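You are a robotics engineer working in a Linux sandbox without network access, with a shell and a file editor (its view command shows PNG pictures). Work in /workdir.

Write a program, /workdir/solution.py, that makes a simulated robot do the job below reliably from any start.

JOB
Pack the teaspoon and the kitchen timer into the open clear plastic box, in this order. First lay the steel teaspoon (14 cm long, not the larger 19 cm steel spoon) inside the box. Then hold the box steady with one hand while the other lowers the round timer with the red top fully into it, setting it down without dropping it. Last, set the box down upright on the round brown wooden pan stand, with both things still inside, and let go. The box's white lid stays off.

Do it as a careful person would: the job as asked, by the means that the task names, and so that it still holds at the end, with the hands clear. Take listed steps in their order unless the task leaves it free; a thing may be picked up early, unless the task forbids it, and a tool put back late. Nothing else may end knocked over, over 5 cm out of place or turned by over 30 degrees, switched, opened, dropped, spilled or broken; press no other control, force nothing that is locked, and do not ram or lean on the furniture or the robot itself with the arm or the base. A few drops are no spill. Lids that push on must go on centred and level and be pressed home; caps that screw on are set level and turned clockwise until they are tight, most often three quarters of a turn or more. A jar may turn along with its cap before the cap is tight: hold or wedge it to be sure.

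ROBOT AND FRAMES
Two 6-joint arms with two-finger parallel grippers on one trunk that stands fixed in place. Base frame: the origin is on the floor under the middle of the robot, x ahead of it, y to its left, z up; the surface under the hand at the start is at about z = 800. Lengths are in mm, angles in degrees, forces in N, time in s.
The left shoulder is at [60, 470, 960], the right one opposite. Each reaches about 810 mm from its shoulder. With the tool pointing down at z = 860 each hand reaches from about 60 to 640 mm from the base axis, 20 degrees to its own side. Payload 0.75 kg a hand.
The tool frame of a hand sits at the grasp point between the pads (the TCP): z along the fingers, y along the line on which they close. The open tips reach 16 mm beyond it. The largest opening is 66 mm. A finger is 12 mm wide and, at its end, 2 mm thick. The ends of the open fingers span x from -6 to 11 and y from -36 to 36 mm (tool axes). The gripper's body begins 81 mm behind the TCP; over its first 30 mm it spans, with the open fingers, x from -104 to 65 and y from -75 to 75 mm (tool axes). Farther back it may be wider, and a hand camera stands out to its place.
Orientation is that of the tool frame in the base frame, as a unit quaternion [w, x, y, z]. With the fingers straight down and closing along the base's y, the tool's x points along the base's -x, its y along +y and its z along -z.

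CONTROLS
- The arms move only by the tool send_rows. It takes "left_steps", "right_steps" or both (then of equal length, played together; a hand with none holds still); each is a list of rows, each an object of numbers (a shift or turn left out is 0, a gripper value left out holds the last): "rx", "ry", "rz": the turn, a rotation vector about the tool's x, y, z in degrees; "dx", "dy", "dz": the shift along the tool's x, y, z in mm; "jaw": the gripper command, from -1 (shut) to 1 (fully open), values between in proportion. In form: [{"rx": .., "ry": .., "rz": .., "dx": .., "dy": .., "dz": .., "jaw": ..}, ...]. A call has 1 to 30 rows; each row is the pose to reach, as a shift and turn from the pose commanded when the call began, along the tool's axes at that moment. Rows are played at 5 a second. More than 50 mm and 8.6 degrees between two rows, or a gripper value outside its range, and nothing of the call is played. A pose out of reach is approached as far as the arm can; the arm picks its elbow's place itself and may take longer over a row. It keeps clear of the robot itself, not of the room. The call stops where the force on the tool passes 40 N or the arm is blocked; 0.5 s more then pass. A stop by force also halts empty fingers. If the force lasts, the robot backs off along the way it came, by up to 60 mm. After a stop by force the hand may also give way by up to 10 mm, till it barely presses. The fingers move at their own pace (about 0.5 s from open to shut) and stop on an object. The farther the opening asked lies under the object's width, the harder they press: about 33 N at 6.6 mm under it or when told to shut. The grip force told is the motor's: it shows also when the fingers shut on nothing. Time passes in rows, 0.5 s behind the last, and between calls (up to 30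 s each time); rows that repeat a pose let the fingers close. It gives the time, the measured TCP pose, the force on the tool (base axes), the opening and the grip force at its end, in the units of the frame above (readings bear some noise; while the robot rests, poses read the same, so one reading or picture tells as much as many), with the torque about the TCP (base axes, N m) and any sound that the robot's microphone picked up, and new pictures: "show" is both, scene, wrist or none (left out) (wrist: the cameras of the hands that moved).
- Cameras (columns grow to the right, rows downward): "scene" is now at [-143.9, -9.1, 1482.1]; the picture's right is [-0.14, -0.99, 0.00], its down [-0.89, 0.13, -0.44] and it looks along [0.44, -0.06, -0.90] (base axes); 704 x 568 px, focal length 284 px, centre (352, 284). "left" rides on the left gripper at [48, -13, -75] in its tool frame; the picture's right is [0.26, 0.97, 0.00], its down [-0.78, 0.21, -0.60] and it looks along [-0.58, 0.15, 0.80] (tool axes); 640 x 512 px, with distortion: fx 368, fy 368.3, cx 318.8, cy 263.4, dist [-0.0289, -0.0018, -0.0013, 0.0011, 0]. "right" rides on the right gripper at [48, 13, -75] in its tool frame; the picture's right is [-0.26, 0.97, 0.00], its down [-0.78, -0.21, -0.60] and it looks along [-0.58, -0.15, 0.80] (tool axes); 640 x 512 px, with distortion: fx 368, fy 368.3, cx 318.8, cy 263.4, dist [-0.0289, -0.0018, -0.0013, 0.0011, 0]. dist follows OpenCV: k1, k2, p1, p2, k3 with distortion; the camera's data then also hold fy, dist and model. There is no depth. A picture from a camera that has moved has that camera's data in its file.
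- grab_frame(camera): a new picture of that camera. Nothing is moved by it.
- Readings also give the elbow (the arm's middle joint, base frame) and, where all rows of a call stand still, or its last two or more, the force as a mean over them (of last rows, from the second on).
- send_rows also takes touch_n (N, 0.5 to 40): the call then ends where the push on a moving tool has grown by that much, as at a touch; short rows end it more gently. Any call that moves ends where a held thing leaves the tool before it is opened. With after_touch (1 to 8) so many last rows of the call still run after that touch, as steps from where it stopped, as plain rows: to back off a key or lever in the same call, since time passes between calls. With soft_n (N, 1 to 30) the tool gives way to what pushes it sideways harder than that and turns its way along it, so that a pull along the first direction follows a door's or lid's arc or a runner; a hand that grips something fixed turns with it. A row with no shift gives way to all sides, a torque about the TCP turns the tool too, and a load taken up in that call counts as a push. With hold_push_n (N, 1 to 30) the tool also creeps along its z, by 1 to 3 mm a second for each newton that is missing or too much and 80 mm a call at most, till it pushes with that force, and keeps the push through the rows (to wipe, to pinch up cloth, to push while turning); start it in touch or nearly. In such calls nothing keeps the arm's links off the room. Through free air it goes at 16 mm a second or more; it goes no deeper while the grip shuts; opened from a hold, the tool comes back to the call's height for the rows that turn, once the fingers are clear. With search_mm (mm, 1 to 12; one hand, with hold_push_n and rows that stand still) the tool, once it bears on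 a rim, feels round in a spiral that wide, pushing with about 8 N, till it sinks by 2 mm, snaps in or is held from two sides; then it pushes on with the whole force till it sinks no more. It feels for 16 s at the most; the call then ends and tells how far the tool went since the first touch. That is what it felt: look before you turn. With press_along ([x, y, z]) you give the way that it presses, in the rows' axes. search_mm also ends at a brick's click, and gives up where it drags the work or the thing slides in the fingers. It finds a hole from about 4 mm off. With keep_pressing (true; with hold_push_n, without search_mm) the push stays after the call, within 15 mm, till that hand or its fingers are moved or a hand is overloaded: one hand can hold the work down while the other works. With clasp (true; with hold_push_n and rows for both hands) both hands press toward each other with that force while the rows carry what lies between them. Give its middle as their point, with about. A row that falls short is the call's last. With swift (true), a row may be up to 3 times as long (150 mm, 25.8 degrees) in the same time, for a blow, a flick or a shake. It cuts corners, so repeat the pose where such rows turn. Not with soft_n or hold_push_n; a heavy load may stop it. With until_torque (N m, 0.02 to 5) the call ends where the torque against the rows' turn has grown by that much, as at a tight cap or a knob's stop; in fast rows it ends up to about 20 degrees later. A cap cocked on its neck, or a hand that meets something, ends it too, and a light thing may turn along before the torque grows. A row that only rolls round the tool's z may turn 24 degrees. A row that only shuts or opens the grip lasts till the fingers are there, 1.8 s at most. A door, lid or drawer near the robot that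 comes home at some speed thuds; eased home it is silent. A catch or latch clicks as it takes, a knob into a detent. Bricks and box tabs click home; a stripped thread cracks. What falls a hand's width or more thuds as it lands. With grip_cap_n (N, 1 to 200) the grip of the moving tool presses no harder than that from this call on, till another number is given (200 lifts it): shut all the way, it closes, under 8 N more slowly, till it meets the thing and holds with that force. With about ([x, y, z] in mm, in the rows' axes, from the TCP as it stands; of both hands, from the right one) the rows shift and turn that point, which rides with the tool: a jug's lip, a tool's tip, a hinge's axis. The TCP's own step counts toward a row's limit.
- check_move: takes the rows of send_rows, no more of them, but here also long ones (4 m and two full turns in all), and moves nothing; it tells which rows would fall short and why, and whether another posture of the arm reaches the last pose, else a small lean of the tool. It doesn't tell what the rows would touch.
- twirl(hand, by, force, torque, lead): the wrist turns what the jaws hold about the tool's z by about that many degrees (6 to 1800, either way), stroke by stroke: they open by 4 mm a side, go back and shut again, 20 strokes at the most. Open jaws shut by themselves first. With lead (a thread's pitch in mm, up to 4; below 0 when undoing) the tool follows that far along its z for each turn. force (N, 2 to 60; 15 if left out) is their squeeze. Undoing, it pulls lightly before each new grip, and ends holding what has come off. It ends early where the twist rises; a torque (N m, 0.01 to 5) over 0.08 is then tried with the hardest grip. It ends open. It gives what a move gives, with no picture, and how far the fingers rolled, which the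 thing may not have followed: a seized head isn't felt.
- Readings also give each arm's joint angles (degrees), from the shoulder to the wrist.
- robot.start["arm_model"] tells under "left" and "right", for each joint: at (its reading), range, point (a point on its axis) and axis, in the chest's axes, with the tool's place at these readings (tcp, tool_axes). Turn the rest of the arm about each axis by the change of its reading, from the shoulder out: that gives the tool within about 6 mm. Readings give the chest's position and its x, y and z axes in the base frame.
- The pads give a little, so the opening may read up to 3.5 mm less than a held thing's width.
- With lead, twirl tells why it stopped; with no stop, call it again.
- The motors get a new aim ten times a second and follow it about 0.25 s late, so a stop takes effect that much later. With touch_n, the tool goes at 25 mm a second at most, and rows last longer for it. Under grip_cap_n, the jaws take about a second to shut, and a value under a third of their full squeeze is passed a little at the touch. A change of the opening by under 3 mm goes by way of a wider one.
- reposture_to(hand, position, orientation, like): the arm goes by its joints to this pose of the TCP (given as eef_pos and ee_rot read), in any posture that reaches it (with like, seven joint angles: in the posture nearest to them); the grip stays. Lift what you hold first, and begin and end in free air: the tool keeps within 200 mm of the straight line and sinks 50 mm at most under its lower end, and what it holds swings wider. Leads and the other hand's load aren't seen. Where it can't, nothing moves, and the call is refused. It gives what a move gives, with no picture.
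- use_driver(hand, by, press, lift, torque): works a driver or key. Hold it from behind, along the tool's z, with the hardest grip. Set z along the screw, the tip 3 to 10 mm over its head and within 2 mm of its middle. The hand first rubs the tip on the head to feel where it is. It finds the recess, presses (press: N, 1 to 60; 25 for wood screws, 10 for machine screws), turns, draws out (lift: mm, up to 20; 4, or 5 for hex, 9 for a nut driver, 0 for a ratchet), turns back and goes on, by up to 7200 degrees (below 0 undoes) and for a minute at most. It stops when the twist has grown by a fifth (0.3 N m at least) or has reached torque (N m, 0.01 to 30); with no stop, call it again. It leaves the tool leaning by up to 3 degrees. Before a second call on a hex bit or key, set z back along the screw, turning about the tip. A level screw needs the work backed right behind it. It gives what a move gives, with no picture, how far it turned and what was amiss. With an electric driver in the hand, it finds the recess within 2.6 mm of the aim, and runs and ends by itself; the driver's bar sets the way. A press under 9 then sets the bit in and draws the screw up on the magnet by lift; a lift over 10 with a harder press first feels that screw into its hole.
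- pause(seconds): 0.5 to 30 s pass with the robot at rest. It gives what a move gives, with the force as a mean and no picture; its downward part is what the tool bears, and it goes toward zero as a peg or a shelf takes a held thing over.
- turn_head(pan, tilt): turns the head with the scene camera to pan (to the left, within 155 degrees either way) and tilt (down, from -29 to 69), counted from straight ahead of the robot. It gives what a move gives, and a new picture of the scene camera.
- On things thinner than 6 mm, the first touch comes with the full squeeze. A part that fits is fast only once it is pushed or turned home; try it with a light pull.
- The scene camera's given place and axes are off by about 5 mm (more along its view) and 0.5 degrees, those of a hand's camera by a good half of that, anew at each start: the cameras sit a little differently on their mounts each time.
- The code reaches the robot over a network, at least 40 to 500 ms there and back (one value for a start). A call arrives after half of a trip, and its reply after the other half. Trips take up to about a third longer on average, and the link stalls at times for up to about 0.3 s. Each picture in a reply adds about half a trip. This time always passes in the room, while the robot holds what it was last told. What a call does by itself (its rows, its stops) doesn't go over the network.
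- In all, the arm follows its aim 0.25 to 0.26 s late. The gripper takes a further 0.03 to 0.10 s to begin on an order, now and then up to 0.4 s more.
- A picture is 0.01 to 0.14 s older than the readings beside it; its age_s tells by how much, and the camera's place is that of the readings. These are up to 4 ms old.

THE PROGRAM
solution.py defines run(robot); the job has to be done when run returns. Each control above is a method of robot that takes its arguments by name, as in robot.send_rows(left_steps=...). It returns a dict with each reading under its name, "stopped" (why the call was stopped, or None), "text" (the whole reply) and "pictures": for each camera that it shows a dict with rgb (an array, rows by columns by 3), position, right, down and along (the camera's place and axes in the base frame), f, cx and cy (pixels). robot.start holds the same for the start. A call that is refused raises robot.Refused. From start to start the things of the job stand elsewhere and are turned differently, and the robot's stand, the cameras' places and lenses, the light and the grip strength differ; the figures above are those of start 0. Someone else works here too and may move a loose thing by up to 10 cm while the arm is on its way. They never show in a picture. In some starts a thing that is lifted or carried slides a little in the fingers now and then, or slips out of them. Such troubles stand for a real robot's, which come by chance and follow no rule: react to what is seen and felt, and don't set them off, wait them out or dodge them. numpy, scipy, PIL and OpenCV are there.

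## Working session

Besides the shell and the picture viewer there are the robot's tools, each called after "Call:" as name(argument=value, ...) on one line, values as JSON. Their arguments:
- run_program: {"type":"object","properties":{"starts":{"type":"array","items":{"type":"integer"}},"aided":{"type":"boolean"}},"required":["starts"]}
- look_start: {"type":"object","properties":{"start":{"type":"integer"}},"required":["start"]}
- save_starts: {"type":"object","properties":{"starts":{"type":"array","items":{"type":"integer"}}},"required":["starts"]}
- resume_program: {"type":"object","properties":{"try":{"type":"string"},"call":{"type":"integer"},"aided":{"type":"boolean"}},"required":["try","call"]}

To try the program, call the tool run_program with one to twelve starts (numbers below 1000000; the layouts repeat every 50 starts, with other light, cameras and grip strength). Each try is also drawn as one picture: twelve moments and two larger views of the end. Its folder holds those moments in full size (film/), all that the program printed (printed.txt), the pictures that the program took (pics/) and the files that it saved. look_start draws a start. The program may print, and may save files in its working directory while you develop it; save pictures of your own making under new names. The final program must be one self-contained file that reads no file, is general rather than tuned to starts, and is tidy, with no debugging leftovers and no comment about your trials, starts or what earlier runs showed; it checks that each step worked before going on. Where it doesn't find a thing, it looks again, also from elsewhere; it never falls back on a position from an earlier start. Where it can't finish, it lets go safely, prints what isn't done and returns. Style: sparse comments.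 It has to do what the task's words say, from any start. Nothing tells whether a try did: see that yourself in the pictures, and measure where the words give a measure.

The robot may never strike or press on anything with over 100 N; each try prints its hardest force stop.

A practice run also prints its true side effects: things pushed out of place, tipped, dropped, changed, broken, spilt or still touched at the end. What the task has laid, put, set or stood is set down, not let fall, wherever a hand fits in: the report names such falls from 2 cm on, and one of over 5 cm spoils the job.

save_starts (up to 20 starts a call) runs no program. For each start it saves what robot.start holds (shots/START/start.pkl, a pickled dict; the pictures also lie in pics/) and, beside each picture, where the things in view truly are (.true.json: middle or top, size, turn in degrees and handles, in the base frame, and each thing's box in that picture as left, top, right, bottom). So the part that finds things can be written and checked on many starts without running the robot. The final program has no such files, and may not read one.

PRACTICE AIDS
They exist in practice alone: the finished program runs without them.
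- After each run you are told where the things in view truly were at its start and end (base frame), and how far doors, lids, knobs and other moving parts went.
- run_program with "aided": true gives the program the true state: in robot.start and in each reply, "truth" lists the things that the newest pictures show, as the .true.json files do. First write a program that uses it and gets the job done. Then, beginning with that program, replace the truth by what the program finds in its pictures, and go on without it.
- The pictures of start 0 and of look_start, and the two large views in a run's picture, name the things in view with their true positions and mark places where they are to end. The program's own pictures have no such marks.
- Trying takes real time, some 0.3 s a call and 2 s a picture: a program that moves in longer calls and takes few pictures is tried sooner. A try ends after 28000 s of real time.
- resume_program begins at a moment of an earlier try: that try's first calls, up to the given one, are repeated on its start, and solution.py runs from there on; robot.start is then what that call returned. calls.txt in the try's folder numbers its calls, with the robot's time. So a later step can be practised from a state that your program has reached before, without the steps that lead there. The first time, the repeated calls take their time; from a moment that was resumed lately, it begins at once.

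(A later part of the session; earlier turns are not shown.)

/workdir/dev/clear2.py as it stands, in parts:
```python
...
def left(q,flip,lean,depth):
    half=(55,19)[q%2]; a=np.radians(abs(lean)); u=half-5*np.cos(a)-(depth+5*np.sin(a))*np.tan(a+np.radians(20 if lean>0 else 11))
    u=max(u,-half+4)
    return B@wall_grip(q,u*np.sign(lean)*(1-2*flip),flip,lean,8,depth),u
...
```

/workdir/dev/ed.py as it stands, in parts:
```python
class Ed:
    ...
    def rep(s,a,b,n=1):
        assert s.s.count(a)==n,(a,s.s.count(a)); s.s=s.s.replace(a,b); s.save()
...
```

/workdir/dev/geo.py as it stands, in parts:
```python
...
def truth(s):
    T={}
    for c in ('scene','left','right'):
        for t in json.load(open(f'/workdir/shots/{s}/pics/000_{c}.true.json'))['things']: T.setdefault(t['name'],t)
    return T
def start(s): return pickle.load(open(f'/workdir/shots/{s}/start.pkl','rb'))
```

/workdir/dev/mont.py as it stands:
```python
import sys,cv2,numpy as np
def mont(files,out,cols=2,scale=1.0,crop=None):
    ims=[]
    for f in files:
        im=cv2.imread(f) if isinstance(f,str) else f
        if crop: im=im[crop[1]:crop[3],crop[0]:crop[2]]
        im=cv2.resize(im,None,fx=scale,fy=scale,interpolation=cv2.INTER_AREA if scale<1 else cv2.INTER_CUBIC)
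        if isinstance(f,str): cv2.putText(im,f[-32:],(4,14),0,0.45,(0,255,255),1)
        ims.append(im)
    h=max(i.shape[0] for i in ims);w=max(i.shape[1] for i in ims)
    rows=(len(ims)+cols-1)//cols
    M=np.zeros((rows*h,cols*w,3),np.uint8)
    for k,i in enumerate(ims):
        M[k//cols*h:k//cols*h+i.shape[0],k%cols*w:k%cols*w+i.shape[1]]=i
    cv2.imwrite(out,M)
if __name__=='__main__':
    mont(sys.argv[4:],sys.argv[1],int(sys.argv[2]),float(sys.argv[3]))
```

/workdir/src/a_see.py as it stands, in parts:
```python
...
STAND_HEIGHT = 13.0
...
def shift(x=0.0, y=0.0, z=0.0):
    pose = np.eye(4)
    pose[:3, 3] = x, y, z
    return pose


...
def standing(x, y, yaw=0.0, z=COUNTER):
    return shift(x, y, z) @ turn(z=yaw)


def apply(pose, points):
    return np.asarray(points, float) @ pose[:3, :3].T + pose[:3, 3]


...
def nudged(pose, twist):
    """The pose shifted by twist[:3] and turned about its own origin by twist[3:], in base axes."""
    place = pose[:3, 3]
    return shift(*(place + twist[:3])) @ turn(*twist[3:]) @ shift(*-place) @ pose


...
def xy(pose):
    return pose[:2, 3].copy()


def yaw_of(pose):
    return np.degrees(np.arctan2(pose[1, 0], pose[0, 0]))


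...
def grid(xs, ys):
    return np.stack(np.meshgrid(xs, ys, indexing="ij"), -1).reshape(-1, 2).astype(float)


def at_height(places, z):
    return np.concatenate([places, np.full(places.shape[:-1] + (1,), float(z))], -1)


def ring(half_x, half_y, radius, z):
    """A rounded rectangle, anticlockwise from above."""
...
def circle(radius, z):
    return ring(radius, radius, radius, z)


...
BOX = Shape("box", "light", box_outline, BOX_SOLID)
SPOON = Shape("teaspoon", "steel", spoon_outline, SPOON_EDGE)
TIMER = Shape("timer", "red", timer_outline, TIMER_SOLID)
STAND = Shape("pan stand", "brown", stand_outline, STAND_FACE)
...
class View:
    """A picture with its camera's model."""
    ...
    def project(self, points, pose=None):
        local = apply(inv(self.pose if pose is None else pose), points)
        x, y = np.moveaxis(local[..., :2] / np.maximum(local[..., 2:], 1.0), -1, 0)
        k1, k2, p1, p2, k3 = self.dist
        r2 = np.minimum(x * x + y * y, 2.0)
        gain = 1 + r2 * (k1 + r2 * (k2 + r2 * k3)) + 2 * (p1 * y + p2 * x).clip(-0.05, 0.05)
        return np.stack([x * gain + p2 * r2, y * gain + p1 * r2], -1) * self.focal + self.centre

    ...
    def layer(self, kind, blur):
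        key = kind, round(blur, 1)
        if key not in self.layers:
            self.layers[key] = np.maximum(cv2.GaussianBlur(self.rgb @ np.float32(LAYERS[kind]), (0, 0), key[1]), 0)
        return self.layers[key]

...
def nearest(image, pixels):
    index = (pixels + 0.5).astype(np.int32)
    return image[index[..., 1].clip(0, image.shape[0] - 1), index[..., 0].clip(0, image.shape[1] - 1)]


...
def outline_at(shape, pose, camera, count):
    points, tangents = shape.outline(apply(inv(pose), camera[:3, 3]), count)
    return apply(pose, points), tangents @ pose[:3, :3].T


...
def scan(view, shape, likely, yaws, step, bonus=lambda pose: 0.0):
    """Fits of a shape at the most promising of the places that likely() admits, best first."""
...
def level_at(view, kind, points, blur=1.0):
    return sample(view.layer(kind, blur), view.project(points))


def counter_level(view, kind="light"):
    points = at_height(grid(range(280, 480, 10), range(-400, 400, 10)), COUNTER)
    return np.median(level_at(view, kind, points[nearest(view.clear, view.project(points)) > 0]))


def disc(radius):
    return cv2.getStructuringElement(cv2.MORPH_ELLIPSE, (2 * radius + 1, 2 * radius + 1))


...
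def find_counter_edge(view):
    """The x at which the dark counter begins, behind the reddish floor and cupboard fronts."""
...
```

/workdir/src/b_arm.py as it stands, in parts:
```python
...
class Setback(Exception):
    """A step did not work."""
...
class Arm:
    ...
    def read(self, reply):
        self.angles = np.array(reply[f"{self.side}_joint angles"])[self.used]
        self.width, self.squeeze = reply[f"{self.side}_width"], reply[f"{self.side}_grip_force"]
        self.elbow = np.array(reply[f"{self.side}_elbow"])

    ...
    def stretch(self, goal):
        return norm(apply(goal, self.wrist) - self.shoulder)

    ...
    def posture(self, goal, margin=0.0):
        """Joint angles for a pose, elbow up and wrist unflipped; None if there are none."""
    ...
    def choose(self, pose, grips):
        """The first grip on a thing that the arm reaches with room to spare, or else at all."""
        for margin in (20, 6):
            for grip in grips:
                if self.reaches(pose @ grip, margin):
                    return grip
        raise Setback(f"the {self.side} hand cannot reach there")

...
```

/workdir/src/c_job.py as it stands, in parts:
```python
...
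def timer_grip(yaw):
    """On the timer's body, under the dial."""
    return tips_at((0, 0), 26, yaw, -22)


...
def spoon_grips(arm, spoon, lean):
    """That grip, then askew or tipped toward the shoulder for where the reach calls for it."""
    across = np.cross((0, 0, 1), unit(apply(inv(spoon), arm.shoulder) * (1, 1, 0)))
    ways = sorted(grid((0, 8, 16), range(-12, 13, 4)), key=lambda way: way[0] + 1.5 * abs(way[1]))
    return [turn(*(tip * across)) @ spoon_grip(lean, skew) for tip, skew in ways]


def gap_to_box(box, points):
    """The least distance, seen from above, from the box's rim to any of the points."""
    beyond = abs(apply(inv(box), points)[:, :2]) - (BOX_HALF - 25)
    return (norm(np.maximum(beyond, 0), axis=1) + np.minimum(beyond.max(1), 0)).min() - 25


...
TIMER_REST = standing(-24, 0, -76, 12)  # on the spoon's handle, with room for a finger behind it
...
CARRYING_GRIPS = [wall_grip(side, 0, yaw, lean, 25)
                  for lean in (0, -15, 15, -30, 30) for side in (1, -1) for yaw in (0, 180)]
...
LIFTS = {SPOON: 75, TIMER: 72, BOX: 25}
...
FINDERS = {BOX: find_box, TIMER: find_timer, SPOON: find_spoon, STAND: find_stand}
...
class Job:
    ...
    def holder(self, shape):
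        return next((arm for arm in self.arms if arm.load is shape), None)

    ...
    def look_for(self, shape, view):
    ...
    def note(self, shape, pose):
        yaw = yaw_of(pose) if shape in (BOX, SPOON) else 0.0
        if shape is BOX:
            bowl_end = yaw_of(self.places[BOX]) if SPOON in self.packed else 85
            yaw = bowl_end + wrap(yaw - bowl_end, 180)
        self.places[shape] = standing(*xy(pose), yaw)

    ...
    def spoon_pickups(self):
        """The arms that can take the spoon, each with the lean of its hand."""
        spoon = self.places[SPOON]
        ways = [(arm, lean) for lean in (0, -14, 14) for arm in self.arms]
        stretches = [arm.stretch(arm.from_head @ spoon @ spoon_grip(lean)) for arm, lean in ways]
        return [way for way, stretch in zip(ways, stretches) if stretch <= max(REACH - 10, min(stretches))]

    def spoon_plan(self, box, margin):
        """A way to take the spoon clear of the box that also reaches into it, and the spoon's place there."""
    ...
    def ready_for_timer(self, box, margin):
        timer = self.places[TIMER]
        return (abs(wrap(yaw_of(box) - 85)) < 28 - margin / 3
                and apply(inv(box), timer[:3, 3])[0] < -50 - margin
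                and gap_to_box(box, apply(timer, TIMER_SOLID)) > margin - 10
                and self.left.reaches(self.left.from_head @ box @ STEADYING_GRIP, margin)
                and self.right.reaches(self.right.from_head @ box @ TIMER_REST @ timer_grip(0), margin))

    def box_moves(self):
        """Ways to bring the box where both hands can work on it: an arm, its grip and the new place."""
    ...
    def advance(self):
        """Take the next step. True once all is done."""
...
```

```bash
cd /workdir; cat > dev/lp.py <<'E'
import json,sys,cv2,numpy as np,importlib.util,types
def build():
    src=''.join(open('/workdir/src/'+f).read() for f in ('a_see.py','b_arm.py','c_job.py'))
    m=types.ModuleType('S'); exec(compile(src,'S','exec'),m.__dict__); return m
def pic(path):
    d=json.load(open(path[:-4]+'.json')); d['rgb']=cv2.imread(path)[...,::-1].copy(); return d
E
cat runs/026_start7023/pics/092_scene.json | head -c 900; echo; cat dev/tplan.py; cat dev/tscene.py | head -50
python3 dev/mont.py /tmp/m.png 2 1 runs/026_start7023/pics/{092_scene,097_left,102_left,173_right}.png
```

```text
{"position": [-132.9, -0.0, 1492.7], "right": [-0.0011, -1.0, 0.0], "down": [-0.8192, 0.0009, -0.5735], "along": [0.5735, -0.0006, -0.8192], "f": 284.5, "cx": 352.0, "cy": 284.0, "age_s": 0.015}
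import sys,time; sys.path.insert(0,'/workdir/dev')
for f in ('a_see','b_arm','c_job'): exec(open('/workdir/src/%s.py'%f).read())
import geo
class Rb: pass
for n in range(40):
    r=Rb(); r.start=geo.start(n); t=geo.truth(n); t=t if isinstance(t,dict) else {x['name']:x for x in t}
    j=Job(r); j.edge=find_counter_edge(View(r.start['pictures']['scene'])); t0=time.time()
    for sh,nm in ((BOX,'food box'),(SPOON,'teaspoon'),(TIMER,'kitchen timer'),(STAND,'wooden pan stand')): j.note(sh,standing(*t[nm]['centre'][:2],t[nm]['yaw']))
    o=[]
    def stage():
        m=next(j.box_moves(),None)
        if m is None: o.append('NOROOM'); return
        o.append('stage %s (%d,%d,%d)'%(m[0].side[0],*xy(m[2]),yaw_of(m[2]))); j.places[BOX]=m[2]
    if not j.spoon_plan(j.places[BOX],20): stage()
    p=j.spoon_plan(j.places[BOX],20); o.append('spoon %s %d'%(p[0].side[0],p[1]) if p else 'NOSPOON'); j.packed.add(SPOON)
    if not j.ready_for_timer(j.places[BOX],22): stage()
    print(n,int(j.edge),*o,'%.1fs'%(time.time()-t0),end=' | ' if n%2==0 else '\n')
import sys,time; sys.path[:0]=['dev','src']
from geo import truth,start
from a_see import *
np.set_printoptions(suppress=True,linewidth=200,precision=1)
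for s in (map(int,sys.argv[1:]) if sys.argv[1:] else range(40)):
    v=View(start(s)['pictures']['scene']);T=truth(s);o='%2d'%s;t=time.time()
    for n,f,per in (('food box',find_box,180),('teaspoon',find_spoon,360),('kitchen timer',find_timer,1),('wooden pan stand',find_stand,1)):
        r=next(f(v),None)
        o+=' |      NONE        ' if r is None else ' |%4.0f%4.0f%5.0f %.2f'%(*(xy(r)-T[n]['centre'][:2]),wrap(yaw_of(r)-T[n]['yaw'],per),0)
    print(o,'edge',find_counter_edge(v),'%.1fs'%(time.time()-t))
```

View /tmp/m.png

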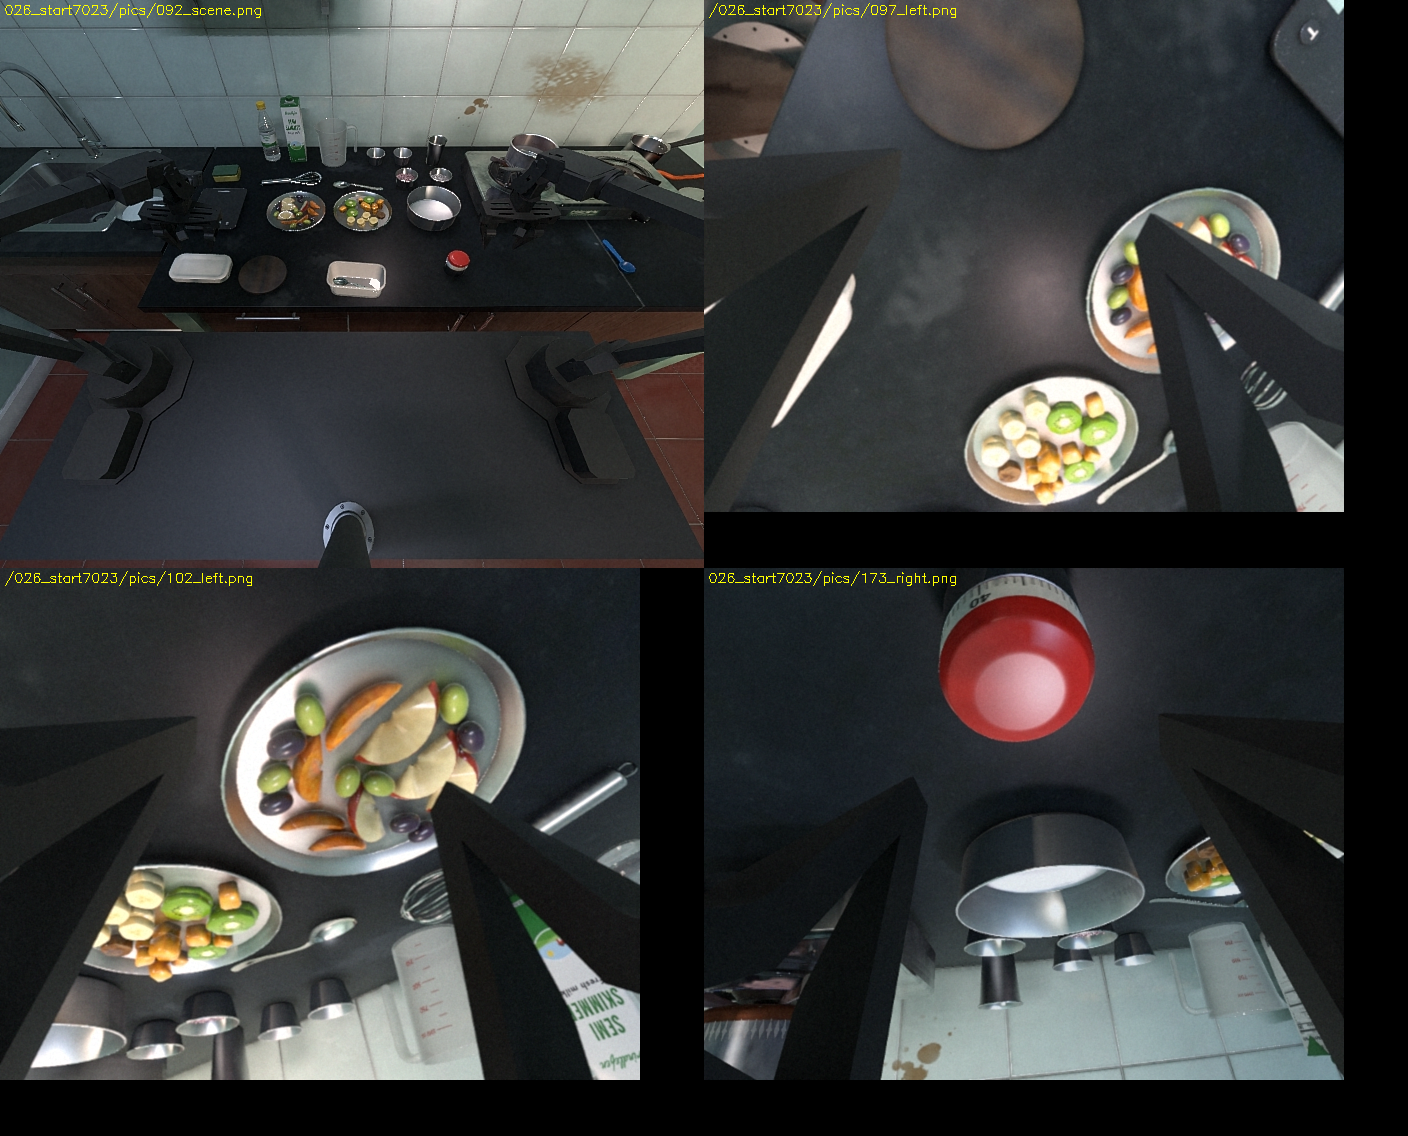

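```bash
cd /workdir; nproc; ls runs | wc -l; ls runs/0{1[5-9],2*}_*/pics/*scene.png | wc -l; cat > dev/bstat.py <<'E'
import sys,glob,pickle; sys.path.insert(0,'/workdir/dev')
from lp import *
from multiprocessing import Pool
cv2.setNumThreads(1)
S=build()
def one(p):
    v=S.View(pic(p)); dark=S.counter_level(v)
    body = cv2.erode(v.layer("light", 1.0), S.disc(2))
    likely=lambda places: S.nearest(body, v.project(S.at_height(places, S.COUNTER + 35))) > 1.2 * dark + 5
    o=[]
    for r in S.scan(v,S.BOX,likely,range(0,180,10),6.0):
        if any(np.linalg.norm(S.xy(r.pose)-q[0])<25 for q in o): continue
        wall=np.median(S.level_at(v,'light',S.apply(r.pose,S.ring(62,27,15,45))))
        o.append((S.xy(r.pose),S.yaw_of(r.pose),r.match,wall,dark))
    return p,o
if __name__=='__main__':
    for p,o in map(one,sys.argv[1:]):
        print(p[-32:],*['(%d,%d,%d) m%.2f w%d/%d'%(*q[0],*q[1:]) for q in o[:4]])
E
OMP_NUM_THREADS=1 python3 dev/bstat.py runs/026_start7023/pics/{012,062,092,107,167}_scene.png runs/026_start7027/pics/012_scene.png
```

```text
2
110
903
026_start7023/pics/012_scene.png (448,-118,25) m0.96 w126/28 (611,201,91) m0.57 w56/28 (618,172,122) m0.53 w81/28 (648,222,157) m0.50 w80/28
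026_start7023/pics/062_scene.png (448,-117,24) m0.96 w129/28 (611,201,91) m0.57 w59/28 (617,171,124) m0.53 w80/28 (656,-8,103) m0.47 w93/28
026_start7023/pics/092_scene.png (343,-11,84) m0.98 w163/29 (611,201,91) m0.58 w58/29 (618,172,121) m0.54 w79/29 (658,-9,95) m0.50 w92/29
026_start7023/pics/107_scene.png (343,-11,84) m0.99 w163/29 (618,172,122) m0.54 w80/29 (657,-9,101) m0.48 w93/29 (651,-302,0) m0.47 w141/29
026_start7023/pics/167_scene.png (343,-11,84) m1.00 w162/29 (618,172,121) m0.54 w80/29 (649,225,161) m0.49 w80/29 (657,-8,101) m0.49 w93/29
026_start7027/pics/012_scene.png (406,-89,130) m0.87 w103/27 (408,487,88) m0.43 w150/27 (643,0,7) m0.40 w133/27 (655,-221,32) m0.38 w127/27
```

```bash
cd /workdir; cat > dev/bstat2.py <<'E'
import sys; sys.path.insert(0,'/workdir/dev')
from bstat import *
fs=[]
for d in sorted(glob.glob('runs/01[3-9]_*')+glob.glob('runs/02*')):
    p=sorted(glob.glob(d+'/pics/*scene.png'))
    fs+=p[2:5]
print(len(fs))
with Pool(2) as P: R=P.map(one,fs,4)
pickle.dump(R,open('/tmp/bstat.pkl','wb'))
E
time OMP_NUM_THREADS=1 OPENBLAS_NUM_THREADS=1 python3 dev/bstat2.py
python3 - <<'E'
import pickle,numpy as np
R=pickle.load(open('/tmp/bstat.pkl','rb'))
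box=[];lid=[];oth=[]
for p,o in R:
    b=[q for q in o if q[0][0]<540 and abs(q[0][1])<380]
    box.append((b[0][2] if b else 0,(b[0][3]-45)/b[0][4] if b else 0,p, bool(b) and o[0] is b[0]))
    for q in o:
        if b and q is b[0]: continue
        (lid if q[0][0]<480 and q[0][1]>400 else oth).append((round(q[2],2),round((q[3]-45)/q[4],1),q[0].round(),p[5:]))
box.sort(key=lambda e:e[0]); print('box match pct',np.percentile([b[0] for b in box],[1,5,10,50]),'wall',np.percentile([b[1] for b in box],[50,90,95,99,100]))
for b in box[:12]: print(b)
print('not first',[b[2][5:] for b in box if not b[3]])
for L in (lid,oth):
    L.sort(key=lambda e:-e[0]); print(len(L)); [print('  ',l) for l in L[:7]]
E
```

```text
282
box match pct [0.65       0.72272727 0.75045455 0.89090909] wall [1.57652152 1.93802302 2.16927108 2.89908202 4.0087347 ]
(np.float64(0.5818181818181818), np.float32(1.5745239), 'runs/019_start1058/pics/012_scene.png', True)
(np.float64(0.6318181818181818), np.float32(1.4674878), 'runs/024_start5002/pics/088_scene.png', True)
(np.float64(0.65), np.float32(1.5412111), 'runs/017_start30/pics/012_scene.png', True)
(np.float64(0.65), np.float32(1.5554596), 'runs/017_start30/pics/063_scene.png', True)
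(np.float64(0.6590909090909091), np.float32(1.3746346), 'runs/024_start5002/pics/012_scene.png', True)
(np.float64(0.6681818181818182), np.float32(1.6845474), 'runs/014_start10/pics/051_scene.png', True)
(np.float64(0.6772727272727272), np.float32(1.5065404), 'runs/017_start30/pics/026_scene.png', True)
(np.float64(0.6863636363636364), np.float32(1.2527692), 'runs/016_start23/pics/012_scene.png', True)
(np.float64(0.7090909090909091), np.float32(1.319509), 'runs/016_start23/pics/039_scene.png', True)
(np.float64(0.7090909090909091), np.float32(1.3490072), 'runs/016_start23/pics/063_scene.png', True)
(np.float64(0.7090909090909091), np.float32(1.5778905), 'runs/021_start24/pics/057_scene.png', True)
(np.float64(0.7090909090909091), np.float32(1.4198122), 'runs/024_start5002/pics/045_scene.png', True)
not first []
182
   (np.float64(0.66), np.float32(3.4), array([320., 511.]), '021_start24/pics/012_scene.png')
   (np.float64(0.65), np.float32(3.5), array([321., 511.]), '016_start24/pics/054_scene.png')
   (np.float64(0.65), np.float32(3.5), array([320., 511.]), '016_start24/pics/086_scene.png')
   (np.float64(0.65), np.float32(3.4), array([320., 511.]), '020_start24/pics/012_scene.png')
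   (np.float64(0.65), np.float32(3.5), array([313., 459.]), '024_start5002/pics/012_scene.png')
   (np.float64(0.63), np.float32(3.4), array([321., 419.]), '016_start22/pics/091_scene.png')
   (np.float64(0.63), np.float32(3.4), array([320., 511.]), '016_start24/pics/012_scene.png')
808
   (np.float64(0.7), np.float32(2.8), array([608.,  13.]), '026_start7039/pics/012_scene.png')
   (np.float64(0.69), np.float32(2.9), array([608.,  12.]), '026_start7039/pics/087_scene.png')
   (np.float64(0.68), np.float32(2.1), array([604.,  22.]), '026_start7039/pics/046_scene.png')
   (np.float64(0.66), np.float32(2.0), array([619.,  36.]), '019_start83/pics/113_scene.png')
   (np.float64(0.65), np.float32(1.8), array([427.,  51.]), '013_start6/pics/010_scene.png')
   (np.float64(0.63), np.float32(1.0), array([598., 324.]), '015_start14/pics/055_scene.png')
   (np.float64(0.63), np.float32(1.3), array([632., 218.]), '017_start32/pics/012_scene.png')
real	2m7.261s
user	4m9.055s
sys	0m0.645s
```

```bash
cd /workdir; cat > dev/bview.py <<'E'
import sys; sys.path.insert(0,'/workdir/dev')
from bstat import *
from mont import mont
ims=[]
for p,k in [('019_start1058/pics/012',0),('024_start5002/pics/088',0),('017_start30/pics/012',0),('026_start7023/pics/092',0),('021_start24/pics/012',1),('026_start7039/pics/012',1)]:
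    p='runs/%s_scene.png'%p; v=S.View(pic(p)); q=one(p)[1][k]
    pose=S.standing(*q[0],q[1]); P=v.project(S.outline_at(S.BOX,pose,v.pose,90)[0]); c=P.mean(0).round().astype(int)
    im=cv2.resize(cv2.imread(p)[c[1]-35:c[1]+35,c[0]-50:c[0]+50],None,fx=5,fy=5,interpolation=cv2.INTER_CUBIC)
    for x in (P-c+(50,35)+.5)*5: cv2.circle(im,tuple(x.round().astype(int).tolist()),1,(0,255,0),-1)
    cv2.putText(im,'%s %.2f'%(p[5:18],q[2]),(4,14),0,.5,(0,255,255),1); ims.append(im)
mont(ims,'/tmp/m.png',3)
E
python3 dev/bview.py; python3 - <<'E'
import json
for t in json.load(open('/workdir/shots/0/pics/000_scene.true.json')):
    if t['name'] in('lid','food box'): print(t)
E
```

```text
Traceback (most recent call last):
  File "<stdin>", line 3, in <module>
TypeError: string indices must be integers, not 'str'
```

View /tmp/m.png

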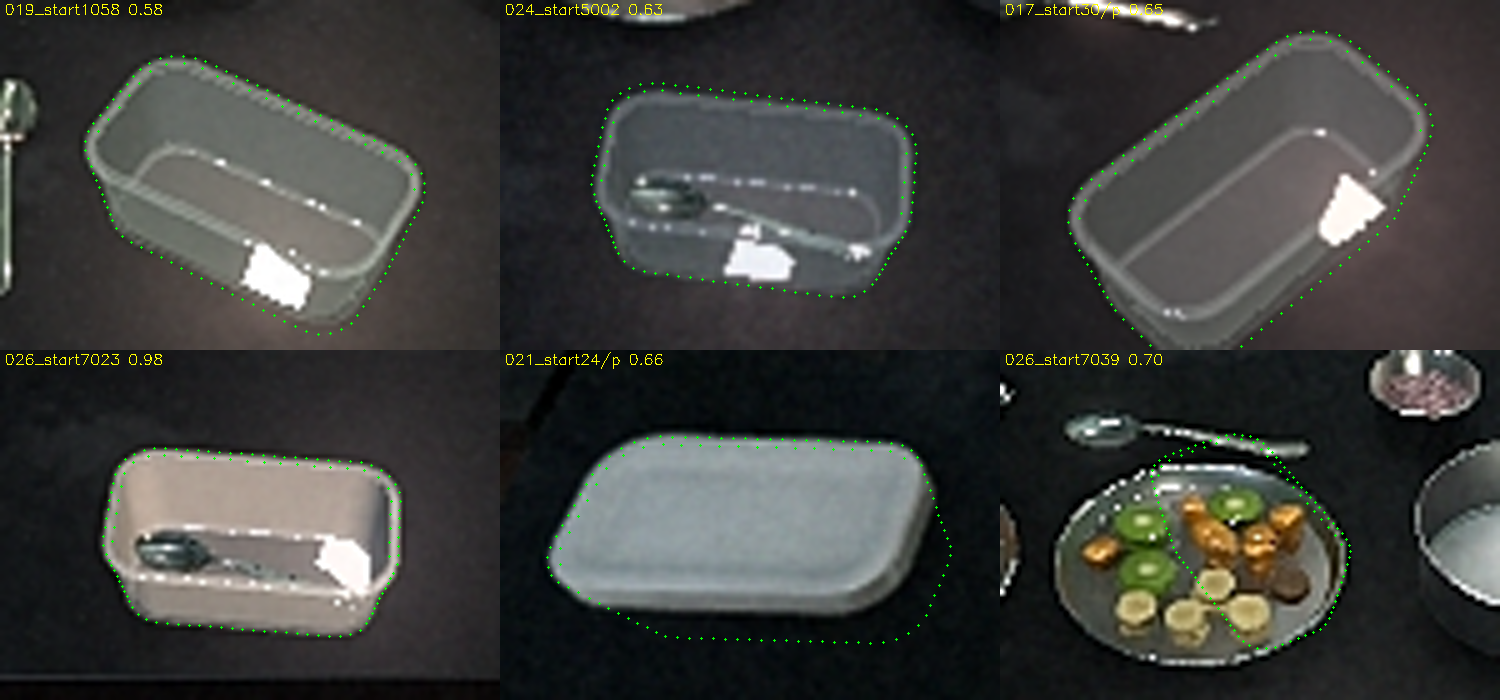

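Call:
save_starts(starts=[8000,8001,8002,8003,8004,8005,8006,8007,8008,8009,8010,8011,8012,8013,8014,8015,8016,8017,8018,8019])

```text
shots/8000: start.pkl, pics/000_scene.true.json, pics/000_right.true.json, pics/000_left.true.json
shots/8001: start.pkl, pics/000_scene.true.json, pics/000_right.true.json, pics/000_left.true.json
shots/8002: start.pkl, pics/000_scene.true.json, pics/000_right.true.json, pics/000_left.true.json
shots/8003: start.pkl, pics/000_scene.true.json, pics/000_right.true.json, pics/000_left.true.json
shots/8004: start.pkl, pics/000_scene.true.json, pics/000_right.true.json, pics/000_left.true.json
shots/8005: start.pkl, pics/000_scene.true.json, pics/000_right.true.json, pics/000_left.true.json
shots/8006: start.pkl, pics/000_scene.true.json, pics/000_right.true.json, pics/000_left.true.json
shots/8007: start.pkl, pics/000_scene.true.json, pics/000_right.true.json, pics/000_left.true.json
shots/8008: start.pkl, pics/000_scene.true.json, pics/000_right.true.json, pics/000_left.true.json
shots/8009: start.pkl, pics/000_scene.true.json, pics/000_right.true.json, pics/000_left.true.json
shots/8010: start.pkl, pics/000_scene.true.json, pics/000_right.true.json, pics/000_left.true.json
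shots/8011: start.pkl, pics/000_scene.true.json, pics/000_right.true.json, pics/000_left.true.json
shots/8012: start.pkl, pics/000_scene.true.json, pics/000_right.true.json, pics/000_left.true.json
shots/8013: start.pkl, pics/000_scene.true.json, pics/000_right.true.json, pics/000_left.true.json
shots/8014: start.pkl, pics/000_scene.true.json, pics/000_right.true.json, pics/000_left.true.json
shots/8015: start.pkl, pics/000_scene.true.json, pics/000_right.true.json, pics/000_left.true.json
shots/8016: start.pkl, pics/000_scene.true.json, pics/000_right.true.json, pics/000_left.true.json
shots/8017: start.pkl, pics/000_scene.true.json, pics/000_right.true.json, pics/000_left.true.json
shots/8018: start.pkl, pics/000_scene.true.json, pics/000_right.true.json, pics/000_left.true.json
shots/8019: start.pkl, pics/000_scene.true.json, pics/000_right.true.json, pics/000_left.true.json
```

```bash
cd /workdir; cat > dev/p27.py <<'E'
import sys,time; sys.path.insert(0,'/workdir/dev')
for f in ('a_see','b_arm','c_job'): exec(open('/workdir/src/%s.py'%f).read())
import geo,lp
class Rb: pass
r=Rb(); r.start=geo.start(27)
for n in ('012','041','070','354'):
    j=Job(r); v=View(lp.pic('runs/026_start7027/pics/%s_scene.png'%n)); j.edge=find_counter_edge(v)
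    for sh in FINDERS: j.look_for(sh,v)
    print(n,j.edge,*['%s %s %d'%(k.name,p[:3,3].round(),yaw_of(p)) for k,p in j.places.items()])
    print(' plan',j.spoon_plan(j.places[BOX],20),'pickups',[(a.side,l) for a,l in j.spoon_pickups()],'move',next(j.box_moves(),None))
    box=j.places[BOX]
    print(' stretch',[[int(a.stretch(box@g)) for g in CARRYING_GRIPS] for a in j.arms], [sum(a.posture(box@g,35) is not None for g in CARRYING_GRIPS) for a in j.arms])
    obstacles=j.obstacles()
    goals = [standing(*place, yaw) for place in grid(j.edge + np.arange(70, 220, 15), range(-105, 106, 15)) for yaw in (85, 72, 98)]
    a=[g for g in goals if not any(gap_to_box(g, points) < (32 if shape is SPOON else 15) for shape, points in obstacles.items())]
    b=[g for g in a if j.ready_for_timer(g,38)]; c=[g for g in b if j.spoon_plan(g,36)]
    print(' goals',len(goals),len(a),len(b),len(c),'ready at all',sum(j.ready_for_timer(g,38) for g in goals),'spoon only',sum(bool(j.spoon_plan(g,36)) for g in a))
E
python3 dev/p27.py 2>&1 | cut -c1-330
```

```text
012 281.0 box [406. -90. 800.] 130 timer [ 427. -296.  800.] 0 teaspoon [372.  76. 800.] -152 pan stand [350. 219. 800.] 0
 plan None pickups [('left', 0), ('left', -14), ('left', 14)] move None
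 stretch [[676, 684, 652, 660, 728, 629, 706, 604, 621, 736, 596, 714, 776, 576, 757, 550, 569, 783, 542, 763], [449, 448, 596, 595, 444, 458, 590, 601, 460, 444, 602, 590, 446, 474, 586, 607, 476, 447, 608, 585]] [1, 10]
 goals 450 155 4 0 ready at all 76 spoon only 0
041 281.0 box [406. -90. 800.] 131 timer [ 427. -296.  800.] 0 teaspoon [381.  98. 800.] -153 pan stand [350. 219. 800.] 0
 plan None pickups [('left', 0), ('left', -14), ('left', 14)] move None
 stretch [[676, 684, 652, 660, 728, 629, 706, 604, 621, 736, 596, 714, 776, 576, 757, 550, 569, 783, 542, 763], [449, 448, 596, 595, 444, 458, 590, 601, 459, 444, 601, 590, 447, 473, 586, 607, 476, 448, 607, 586]] [1, 10]
 goals 450 187 8 0 ready at all 76 spoon only 0
070 281.0 box [406. -90. 800.] 130 timer [ 427. -296.  800.] 0 teaspoon [379. 101. 800.] -152 pan stand [350. 219. 800.] 0
 plan None pickups [('left', 0), ('left', -14), ('left', 14)] move None
 stretch [[676, 684, 652, 660, 728, 629, 706, 604, 621, 736, 596, 714, 776, 576, 757, 550, 569, 783, 542, 764], [449, 448, 596, 595, 444, 458, 590, 601, 460, 444, 602, 590, 446, 474, 586, 607, 476, 447, 608, 585]] [1, 10]
 goals 450 194 11 0 ready at all 76 spoon only 0
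354 281.0 box [406. -90. 800.] 131 timer [ 427. -296.  800.] 0 teaspoon [381. 103. 800.] -143 pan stand [350. 219. 800.] 0
 plan None pickups [('left', 0), ('left', -14), ('left', 14)] move None
 stretch [[676, 684, 652, 660, 728, 629, 706, 604, 621, 736, 596, 714, 776, 576, 757, 550, 569, 783, 542, 763], [449, 448, 596, 595, 444, 458, 590, 601, 460, 444, 602, 590, 447, 473, 586, 607, 476, 448, 608, 586]] [1, 10]
 goals 450 195 8 0 ready at all 76 spoon only 0
```

```bash
cd /workdir; cat > dev/psim.py <<'E'
"""kinematics-only planner test: python3 dev/psim.py first count"""
import sys,time; sys.path.insert(0,'/workdir/dev')
for f in ('a_see','b_arm','c_job'): exec(open('/workdir/src/%s.py'%f).read())
import geo
from multiprocessing import Pool
cv2.setNumThreads(1)
class Rb: pass
NM=((BOX,'food box'),(SPOON,'teaspoon'),(TIMER,'kitchen timer'),(STAND,'wooden pan stand'))
def pts(sh,p): return np.vstack([apply(p,sh.solid[::2]*s)[:,:2] for s in (.3,.65,1)])
def okplace(T,sh,edge):
    P=pts(sh,T[sh])
    return P[:,0].min()>edge-15 and xy(T[sh])[0]>edge+30 and P[:,0].max()<edge+295 and all(cdist(P,pts(o,p)).min()>14 for o,p in T.items() if o is not sh)
def world(seed):
    rng=np.random.default_rng(seed); n=seed%40; t=geo.truth(n)
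    edge=t['lid']['centre'][0]-140 if 'lid' in t else t['round cake mould']['centre'][0]-385
    T={sh:standing(*t[nm]['centre'][:2],t[nm]['yaw']) for sh,nm in NM}
    kind=(seed//40)%3
    if kind==1:
        sh=[BOX,SPOON,TIMER][rng.integers(3)]; p0=T[sh]
        for _ in range(200):
            a=rng.uniform(0,7); T[sh]=standing(*(xy(p0)+rng.uniform(40,100)*np.array([np.cos(a),np.sin(a)])),yaw_of(p0)+rng.uniform(-30,30))
            if okplace(T,sh,edge): break
        else: T[sh]=p0
    if kind==2:
        T0=dict(T)
        for _ in range(2000):
            T={sh:standing(*(xy(p)+rng.uniform(-45,45,2)*(1,.7)),rng.uniform(0,360)) for sh,p in T0.items()}
            if all(okplace(T,sh,edge) for sh in T): break
        else: T=T0
    return n,T,edge,rng
class Sim(Job):
    def setup(s,T,edge,rng):
        s.T,s.rng,s.o=T,rng,[]; s.head=rng.normal(0,(9,5)); s.edge=edge+s.head[0]+rng.normal(3,4); s.err={a:rng.normal(0,6,2) for a in s.arms}; s.e0=edge
    def free_hands(s,keep=None):
        for a in s.arms:
            if a.load and a.load is not keep: s.put_down(a)
    def survey(s):
        for sh in FINDERS:
            if sh is SPOON and (SPOON in s.packed or s.holder(SPOON)): continue
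            s.note(sh,nudged(s.T[sh],np.r_[s.head+s.rng.normal(0,1,2),0,0,0,s.rng.normal(0,1)]))
    def see(s,a,sh): a.from_head=shift(*(s.err[a]-s.head)); return a.from_head@s.places[sh]
    def need(s,a,g,rises=(0,)):
        if any(a.posture(shift(z=r)@g) is None for r in rises): raise Setback('reach')
    def take_box(s,a,grip):
        s.o.append('B'+a.side[0]); s.need(a,s.see(a,BOX)@grip,(0,45)); a.load,a.held=BOX,inv(grip)
    def take_spoon(s,a,lean):
        s.o.append('S'+a.side[0]); g=a.from_head@s.places[SPOON]; a.choose(g,spoon_grips(a,g,lean)); p=s.see(a,SPOON); grip=a.choose(p,spoon_grips(a,p,lean)); a.load,a.held=SPOON,inv(grip)
    def lay_spoon(s,a,rest):
        s.need(a,s.see(a,BOX)@rest@inv(a.held),(0,78)); a.load=None; s.packed.add(SPOON); s.o.append('lay')
    def take_timer(s):
        s.o.append('T'); a=s.right; grips=[timer_grip(15+t) for t in (0,20,-20,40,-40,60,-60,80)]; a.choose(a.from_head@s.places[TIMER],grips); a.choose(s.see(a,TIMER),grips); a.load,a.held=TIMER,inv(timer_grip(0))
    def put_down(s,a):
        q=a.posture(a.from_head@s.places[a.load]@inv(a.held))
        if q is not None: a.angles=q
        Job.put_down(s,a)
    def carry(s,a,place):
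        s.need(a,a.from_head@place@inv(a.held),(0,LIFTS[a.load])); s.places[a.load]=place
        s.T[a.load]=nudged(place,np.r_[-s.head+s.rng.normal(0,4,2),0,0,0,s.rng.normal(0,2)]); a.load=None; s.o.append('>(%d,%d,%d)'%(*xy(place),yaw_of(place)))
    def lower_timer(s):
        b=s.see(s.right,BOX); s.take_timer(); s.need(s.right,b@TIMER_REST@timer_grip(0),(0,64)); s.right.load=None
    def deliver(s):
        a=s.left; st=a.from_head@s.places[STAND]; a.choose(st,[standing(0,0,yaw_of(s.places[BOX])+t,STAND_HEIGHT)@inv(a.held) for t in (0,25,-25,50,-50)])
    def check_result(s): pass
def one(seed):
    n,T,edge,rng=world(seed); r=Rb(); r.start=geo.start(n); j=Sim(r); d=' '.join('%s(%d,%d,%d)'%(k.name[:3],*xy(p),yaw_of(p)) for k,p in T.items()); j.setup(T,edge,rng); t0=time.time(); ok=False
    for k in range(9):
        try:
            if j.advance(): ok=True; break
        except Setback as e:
            j.o.append('!'+str(e)[-11:])
            if j.left.load is BOX: j.left.load=None
    return seed,ok,k+1,time.time()-t0,'e%d %s | %s'%(edge,d,' '.join(j.o))
if __name__=='__main__':
    a=list(map(int,sys.argv[1:])); seeds=range(a[0],a[0]+a[1]) if len(a)==2 else a
    with Pool(2) as P: R=P.map(one,seeds,1)
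    for r in R:
        if not r[1] or r[2]>5 or len(a)!=2: print(r[0],r[1],r[2],'%.0fs'%r[3],r[4][:230])
    print('ok',sum(r[1] for r in R),'of',len(R),'by kind',[sum(not r[1] for r in R if r[0]//40%3==k) for k in range(3)],'steps',np.bincount([r[2] for r in R]),'time max %.0f'%max(r[3] for r in R))
E
export OMP_NUM_THREADS=1 OPENBLAS_NUM_THREADS=1; time python3 dev/psim.py 0 360 2>&1 | tail -40
```

```text
multiprocessing.pool.RemoteTraceback: 
"""
Traceback (most recent call last):
  File "/workdir/dev/psim.py", line 65, in one
    n,T,edge,rng=world(seed); r=Rb(); r.start=geo.start(n); j=Sim(r); d=' '.join('%s(%d,%d,%d)'%(k.name[:3],*xy(p),yaw_of(p)) for k,p in T.items()); j.setup(T,edge,rng); t0=time.time(); ok=False
                 ~~~~~^^^^^^
  File "/workdir/dev/psim.py", line 15, in world
    edge=t['lid']['centre'][0]-140 if 'lid' in t else t['round cake mould']['centre'][0]-385
                                                      ~^^^^^^^^^^^^^^^^^^^^
KeyError: 'round cake mould'
"""

The above exception was the direct cause of the following exception:

Traceback (most recent call last):
  File "/workdir/dev/psim.py", line 75, in <module>
    with Pool(2) as P: R=P.map(one,seeds,1)
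                         ~~~~~^^^^^^^^^^^^^
KeyError: 'round cake mould'
real	0m5.515s
user	0m10.192s
sys	0m0.343s
```

```bash
cd /workdir; export OMP_NUM_THREADS=1 OPENBLAS_NUM_THREADS=1; python3 - <<'E'
import sys; sys.path.insert(0,'dev')
from lp import *; import geo
S=build(); o=[]
for n in range(40):
    t=geo.truth(n); o.append((n,int(S.find_counter_edge(S.View(geo.start(n)['pictures']['scene']))),int(t['lid']['centre'][0]) if 'lid' in t else None))
print(o)
for n in range(40):
    t=geo.truth(n)
    if 'lid' in t: print(t['lid']); break
E
```

```text
[(0, 221, None), (1, 215, None), (2, 235, None), (3, 263, None), (4, 217, None), (5, 225, None), (6, 223, 350), (7, 229, None), (8, 263, None), (9, 229, None), (10, 269, None), (11, 221, None), (12, 215, None), (13, 231, None), (14, 231, None), (15, 223, None), (16, 225, None), (17, 213, None), (18, 267, None), (19, 221, None), (20, 225, None), (21, 223, None), (22, 223, None), (23, 261, None), (24, 225, None), (25, 235, None), (26, 215, None), (27, 265, None), (28, 241, None), (29, 219, None), (30, 221, None), (31, 259, None), (32, 257, None), (33, 217, None), (34, 259, None), (35, 275, None), (36, 229, None), (37, 259, None), (38, 217, None), (39, 227, None)]
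{'name': 'lid', 'centre': [350.0, 549.0, 813.0], 'size': [170.0, 98.0, 17.0], 'yaw': -90.0, 'tilt': 3, 'foot_top_z': [800.0, 827.0], 'box': [214, 270, 276, 308]}
```

```bash
cd /workdir; export OMP_NUM_THREADS=1 OPENBLAS_NUM_THREADS=1; sed -i "s/^    edge=t\['lid'\].*/    edge=268 if n in (3,8,10,18,23,27,31,32,34,35,37) else 220/" dev/psim.py; time python3 dev/psim.py 0 360 2>&1 | tail -40
```

```text
27 False 9 3s e268 box(391,-87,-48) tea(356,77,-152) tim(412,-290,-144) pan(336,220,179) | Sl >(386,100,-154) Sl >(386,100,-155) Sl >(386,100,-151) Sl >(386,100,-149) Sl >(386,100,-150) Sl >(386,100,-153) Sl >(386,100,-153) Br >(356,-45,98) Sl 
67 False 9 3s e268 box(391,-87,-48) tea(356,77,-152) tim(456,-235,-156) pan(336,220,179) | Sl >(385,100,-152) Sl >(385,100,-154) Sl >(385,100,-154) Sl >(385,100,-155) Sl >(385,100,-157) Sl >(385,100,-154) Sl >(385,100,-155) Sl >(385,100,-153) S
187 True 9 2s e268 box(391,-87,-48) tea(426,53,-140) tim(412,-290,-144) pan(336,220,179) | Sl >(387,120,-140) Sl >(387,120,-140) Sl >(387,100,-138) Sl >(387,120,-137) Sl >(387,100,-134) Sl >(367,100,-175) Br >(337,-30,98) Sl lay Bl T
227 False 9 3s e268 box(426,-112,-137) tea(378,54,-172) tim(401,-279,-15) pan(365,204,139) | Br >(337,-105,98) Sl >(367,80,-172) Sl >(367,60,-175) Sl >(367,80,-174) Sl >(367,60,-179) Sl >(367,60,-179) Sl >(367,60,179) Sl >(367,60,-176) Sl >(367,
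329 True 6 1s e220 box(282,-28,68) tea(469,33,-103) tim(448,-262,90) pan(319,219,-171) | Br >(290,15,72) Sl !reach !reach >(405,40,-104) Sl lay Bl T
ok 357 of 360 by kind [1, 1, 1] steps [  0   0  43 286  25   1   1   0   0   4] time max 3
real	0m24.188s
user	0m46.336s
sys	0m1.235s
```

```bash
cd /workdir; export OMP_NUM_THREADS=1 OPENBLAS_NUM_THREADS=1; cp -r src /tmp/src_026; cd dev; python3 - <<'E'
from ed import Ed
e=Ed('c_job')
e.rep('''    def box_moves(self):
        """Ways to bring the box where both hands can work on it: an arm, its grip and the new place."""
''','''    def box_moves(self, needs):
        """Ways to bring the box to a place that meets the needs: an arm, its grip and the new place."""
''')
e.rep('''                 for yaw in (85, 72, 98)]''','''                 for yaw in (85, 72, 98, 50, 120, 145)]''')
e.rep('''            if min(way) < min(15, way[0] - 1) or not self.ready_for_timer(goal, 38):
                continue
            if SPOON not in self.packed and not self.spoon_plan(goal, 36):
                continue
''','''            if min(way) < min(15, way[0] - 1) or not all(need(goal, 37) for need in needs):
                continue
''')
e.rep('''        """Bring the box to where both hands reach it, or first clear away what hinders that."""
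        move = next(self.box_moves(), None)
''','''        """Move the box to suit all further steps or at least the next, or first clear away what hinders that."""
        needs = [self.ready_for_timer] + ([] if SPOON in self.packed else [self.spoon_plan])
        move = next((move for first in range(len(needs)) for move in self.box_moves(needs[first:])), None)
''')
E
cd ..; cat dev/ed.py | head -20; time python3 dev/psim.py 0 3000 2>&1 | tail -40
```

```text
class Ed:
    def __init__(s,f): s.f='/workdir/src/'+f+'.py'; s.s=open(s.f).read()
    def rep(s,a,b,n=1):
        assert s.s.count(a)==n,(a,s.s.count(a)); s.s=s.s.replace(a,b); s.save()
    def span(s,name):
        import re
        m=re.search(r'^( *)def %s\('%name,s.s,re.M); ind=m.group(1); i=m.start()
        n=re.search(r'\n\n+(?= {0,%d}\S)'%len(ind),s.s[i:]); return i,(i+n.start() if n else len(s.s.rstrip('\n')))
    def fn(s,name,text):
        i,j=s.span(name); s.s=s.s[:i]+text.strip('\n')+s.s[j:]; s.save()
    def after(s,name,text):
        i,j=s.span(name); t=text.strip('\n'); s.s=s.s[:j]+('\n\n' if t[0]==' ' else '\n\n\n')+t+s.s[j:]; s.save()
    def drop(s,name):
        i,j=s.span(name); s.s=s.s[:i].rstrip('\n')+s.s[j:]; s.save()
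    def save(s): open(s.f,'w').write(s.s)
67 False 9 11s e268 box(391,-87,-48) tea(356,77,-152) tim(456,-235,-156) pan(336,220,179) | Sl >(385,100,-152) Sl >(385,100,-154) Sl >(385,100,-154) Sl >(385,100,-155) Sl >(385,100,-157) Sl >(385,100,-154) Sl >(385,100,-155) Sl >(385,100,-153) S
227 True 6 2s e268 box(426,-112,-137) tea(378,54,-172) tim(401,-279,-15) pan(365,204,139) | Br >(337,-105,98) Sl >(367,80,-172) Br >(337,-45,145) Sl lay Br >(337,-30,85) Bl T
329 True 6 1s e220 box(282,-28,68) tea(469,33,-103) tim(448,-262,90) pan(319,219,-171) | Br >(290,15,72) Sl !reach !reach >(405,40,-104) Sl lay Bl T
507 True 7 5s e268 box(391,-87,-48) tea(356,77,-152) tim(412,-290,-144) pan(336,220,179) | Sl >(373,120,-153) Sl >(373,120,-153) Sl >(373,120,-152) Br >(343,-30,119) Sl lay Br >(343,-15,85) Bl T
667 False 9 7s e268 box(391,-87,-48) tea(424,57,-135) tim(412,-290,-144) pan(336,220,179) | Sl >(382,100,-137) Sl >(382,100,-136) Sl >(382,100,-138) Sl >(382,100,-138) Sl >(382,100,-137) Sl >(382,100,-176) Br >(352,-30,145) Sl lay Br >(352,-30,8
717 True 6 0s e268 box(386,-91,6) tea(451,71,-44) tim(466,-236,-158) pan(364,237,179) | Br >(325,0,85) Sl !reach >(435,100,-88) Bl >(325,30,85) Sl lay Bl T
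987 True 6 3s e268 box(391,-87,-48) tea(356,77,-152) tim(412,-290,-144) pan(336,220,179) | Sl >(388,100,-152) Sl >(388,100,-152) Br >(358,-45,145) Sl lay Br >(358,-30,85) Bl T
1227 False 9 11s e268 box(391,-87,-48) tea(356,77,-152) tim(412,-290,-144) pan(336,220,179) | Sl >(382,100,-152) Sl >(382,100,-152) Sl >(382,100,-153) Sl >(382,100,-154) Sl >(382,100,-154) Sl >(382,100,-150) Sl >(382,100,-151) Sl >(382,100,-153) S
1557 True 6 3s e268 box(384,-66,31) tea(400,66,-136) tim(496,-255,122) pan(354,226,-19) | Sl >(407,100,-136) Sl >(407,100,-138) Br >(357,-45,145) Sl lay Br >(357,-30,85) Bl T
1707 False 9 11s e268 box(391,-87,-48) tea(356,77,-152) tim(412,-290,-144) pan(336,220,179) | Sl >(374,100,-151) Sl >(374,100,-151) Sl >(374,100,-152) Sl >(374,100,-147) Sl >(374,100,-146) Sl >(374,100,-143) Sl >(374,100,-144) Sl >(374,100,-143) S
1768 False 9 10s e268 box(430,-65,21) tea(399,74,-167) tim(338,-294,-151) pan(377,209,-67) | Sl >(373,80,-167) Sl >(373,80,-169) Sl >(373,80,-169) Sl >(373,80,-169) Sl >(373,80,-168) Sl >(373,80,-167) Sl >(373,80,-171) Sl >(373,80,-170) Sl >(373,8
1797 True 6 1s e268 box(388,-87,163) tea(422,75,5) tim(525,-251,-54) pan(371,257,-148) | Br >(344,-45,145) Sl !reach >(374,120,5) Sl lay Br >(344,-30,85) Bl T
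2008 False 9 9s e268 box(390,-18,-154) tea(406,58,-157) tim(358,-269,34) pan(405,220,33) | Sl >(361,80,-157) Sl >(361,80,-158) Sl >(361,80,-159) Sl >(361,80,-159) Sl >(361,80,-157) Sl >(361,80,-156) Sl >(361,80,-159) Sl >(361,80,-160) Sl >(361,80
2267 True 6 1s e268 box(364,-94,13) tea(398,58,-51) tim(400,-277,-161) pan(348,198,-68) | Br >(333,-45,119) Sl !reach >(363,80,-6) Sl lay Br >(333,-15,85) Bl T
2347 False 9 11s e268 box(434,-167,-44) tea(356,77,-152) tim(412,-290,-144) pan(336,220,179) | Sl >(366,100,-153) Sl >(366,100,-152) Sl >(366,100,-149) Sl >(366,100,-147) Sl >(366,100,-153) Sl >(366,100,-152) Sl >(366,100,-153) Sl >(366,100,-149) 
2907 False 9 11s e268 box(391,-87,-48) tea(356,77,-152) tim(412,-290,-144) pan(336,220,179) | Sl >(380,100,-151) Sl >(380,100,-150) Sl >(380,100,-149) Sl >(380,100,-150) Sl >(380,100,-145) Sl >(380,100,-149) Sl >(380,100,-151) Sl >(380,100,-154) S
ok 2992 of 3000 by kind [3, 3, 2] steps [   0    0  316 2417  228   23    7    1    0    8] time max 11
real	4m57.329s
user	9m39.811s
sys	0m9.997s
```

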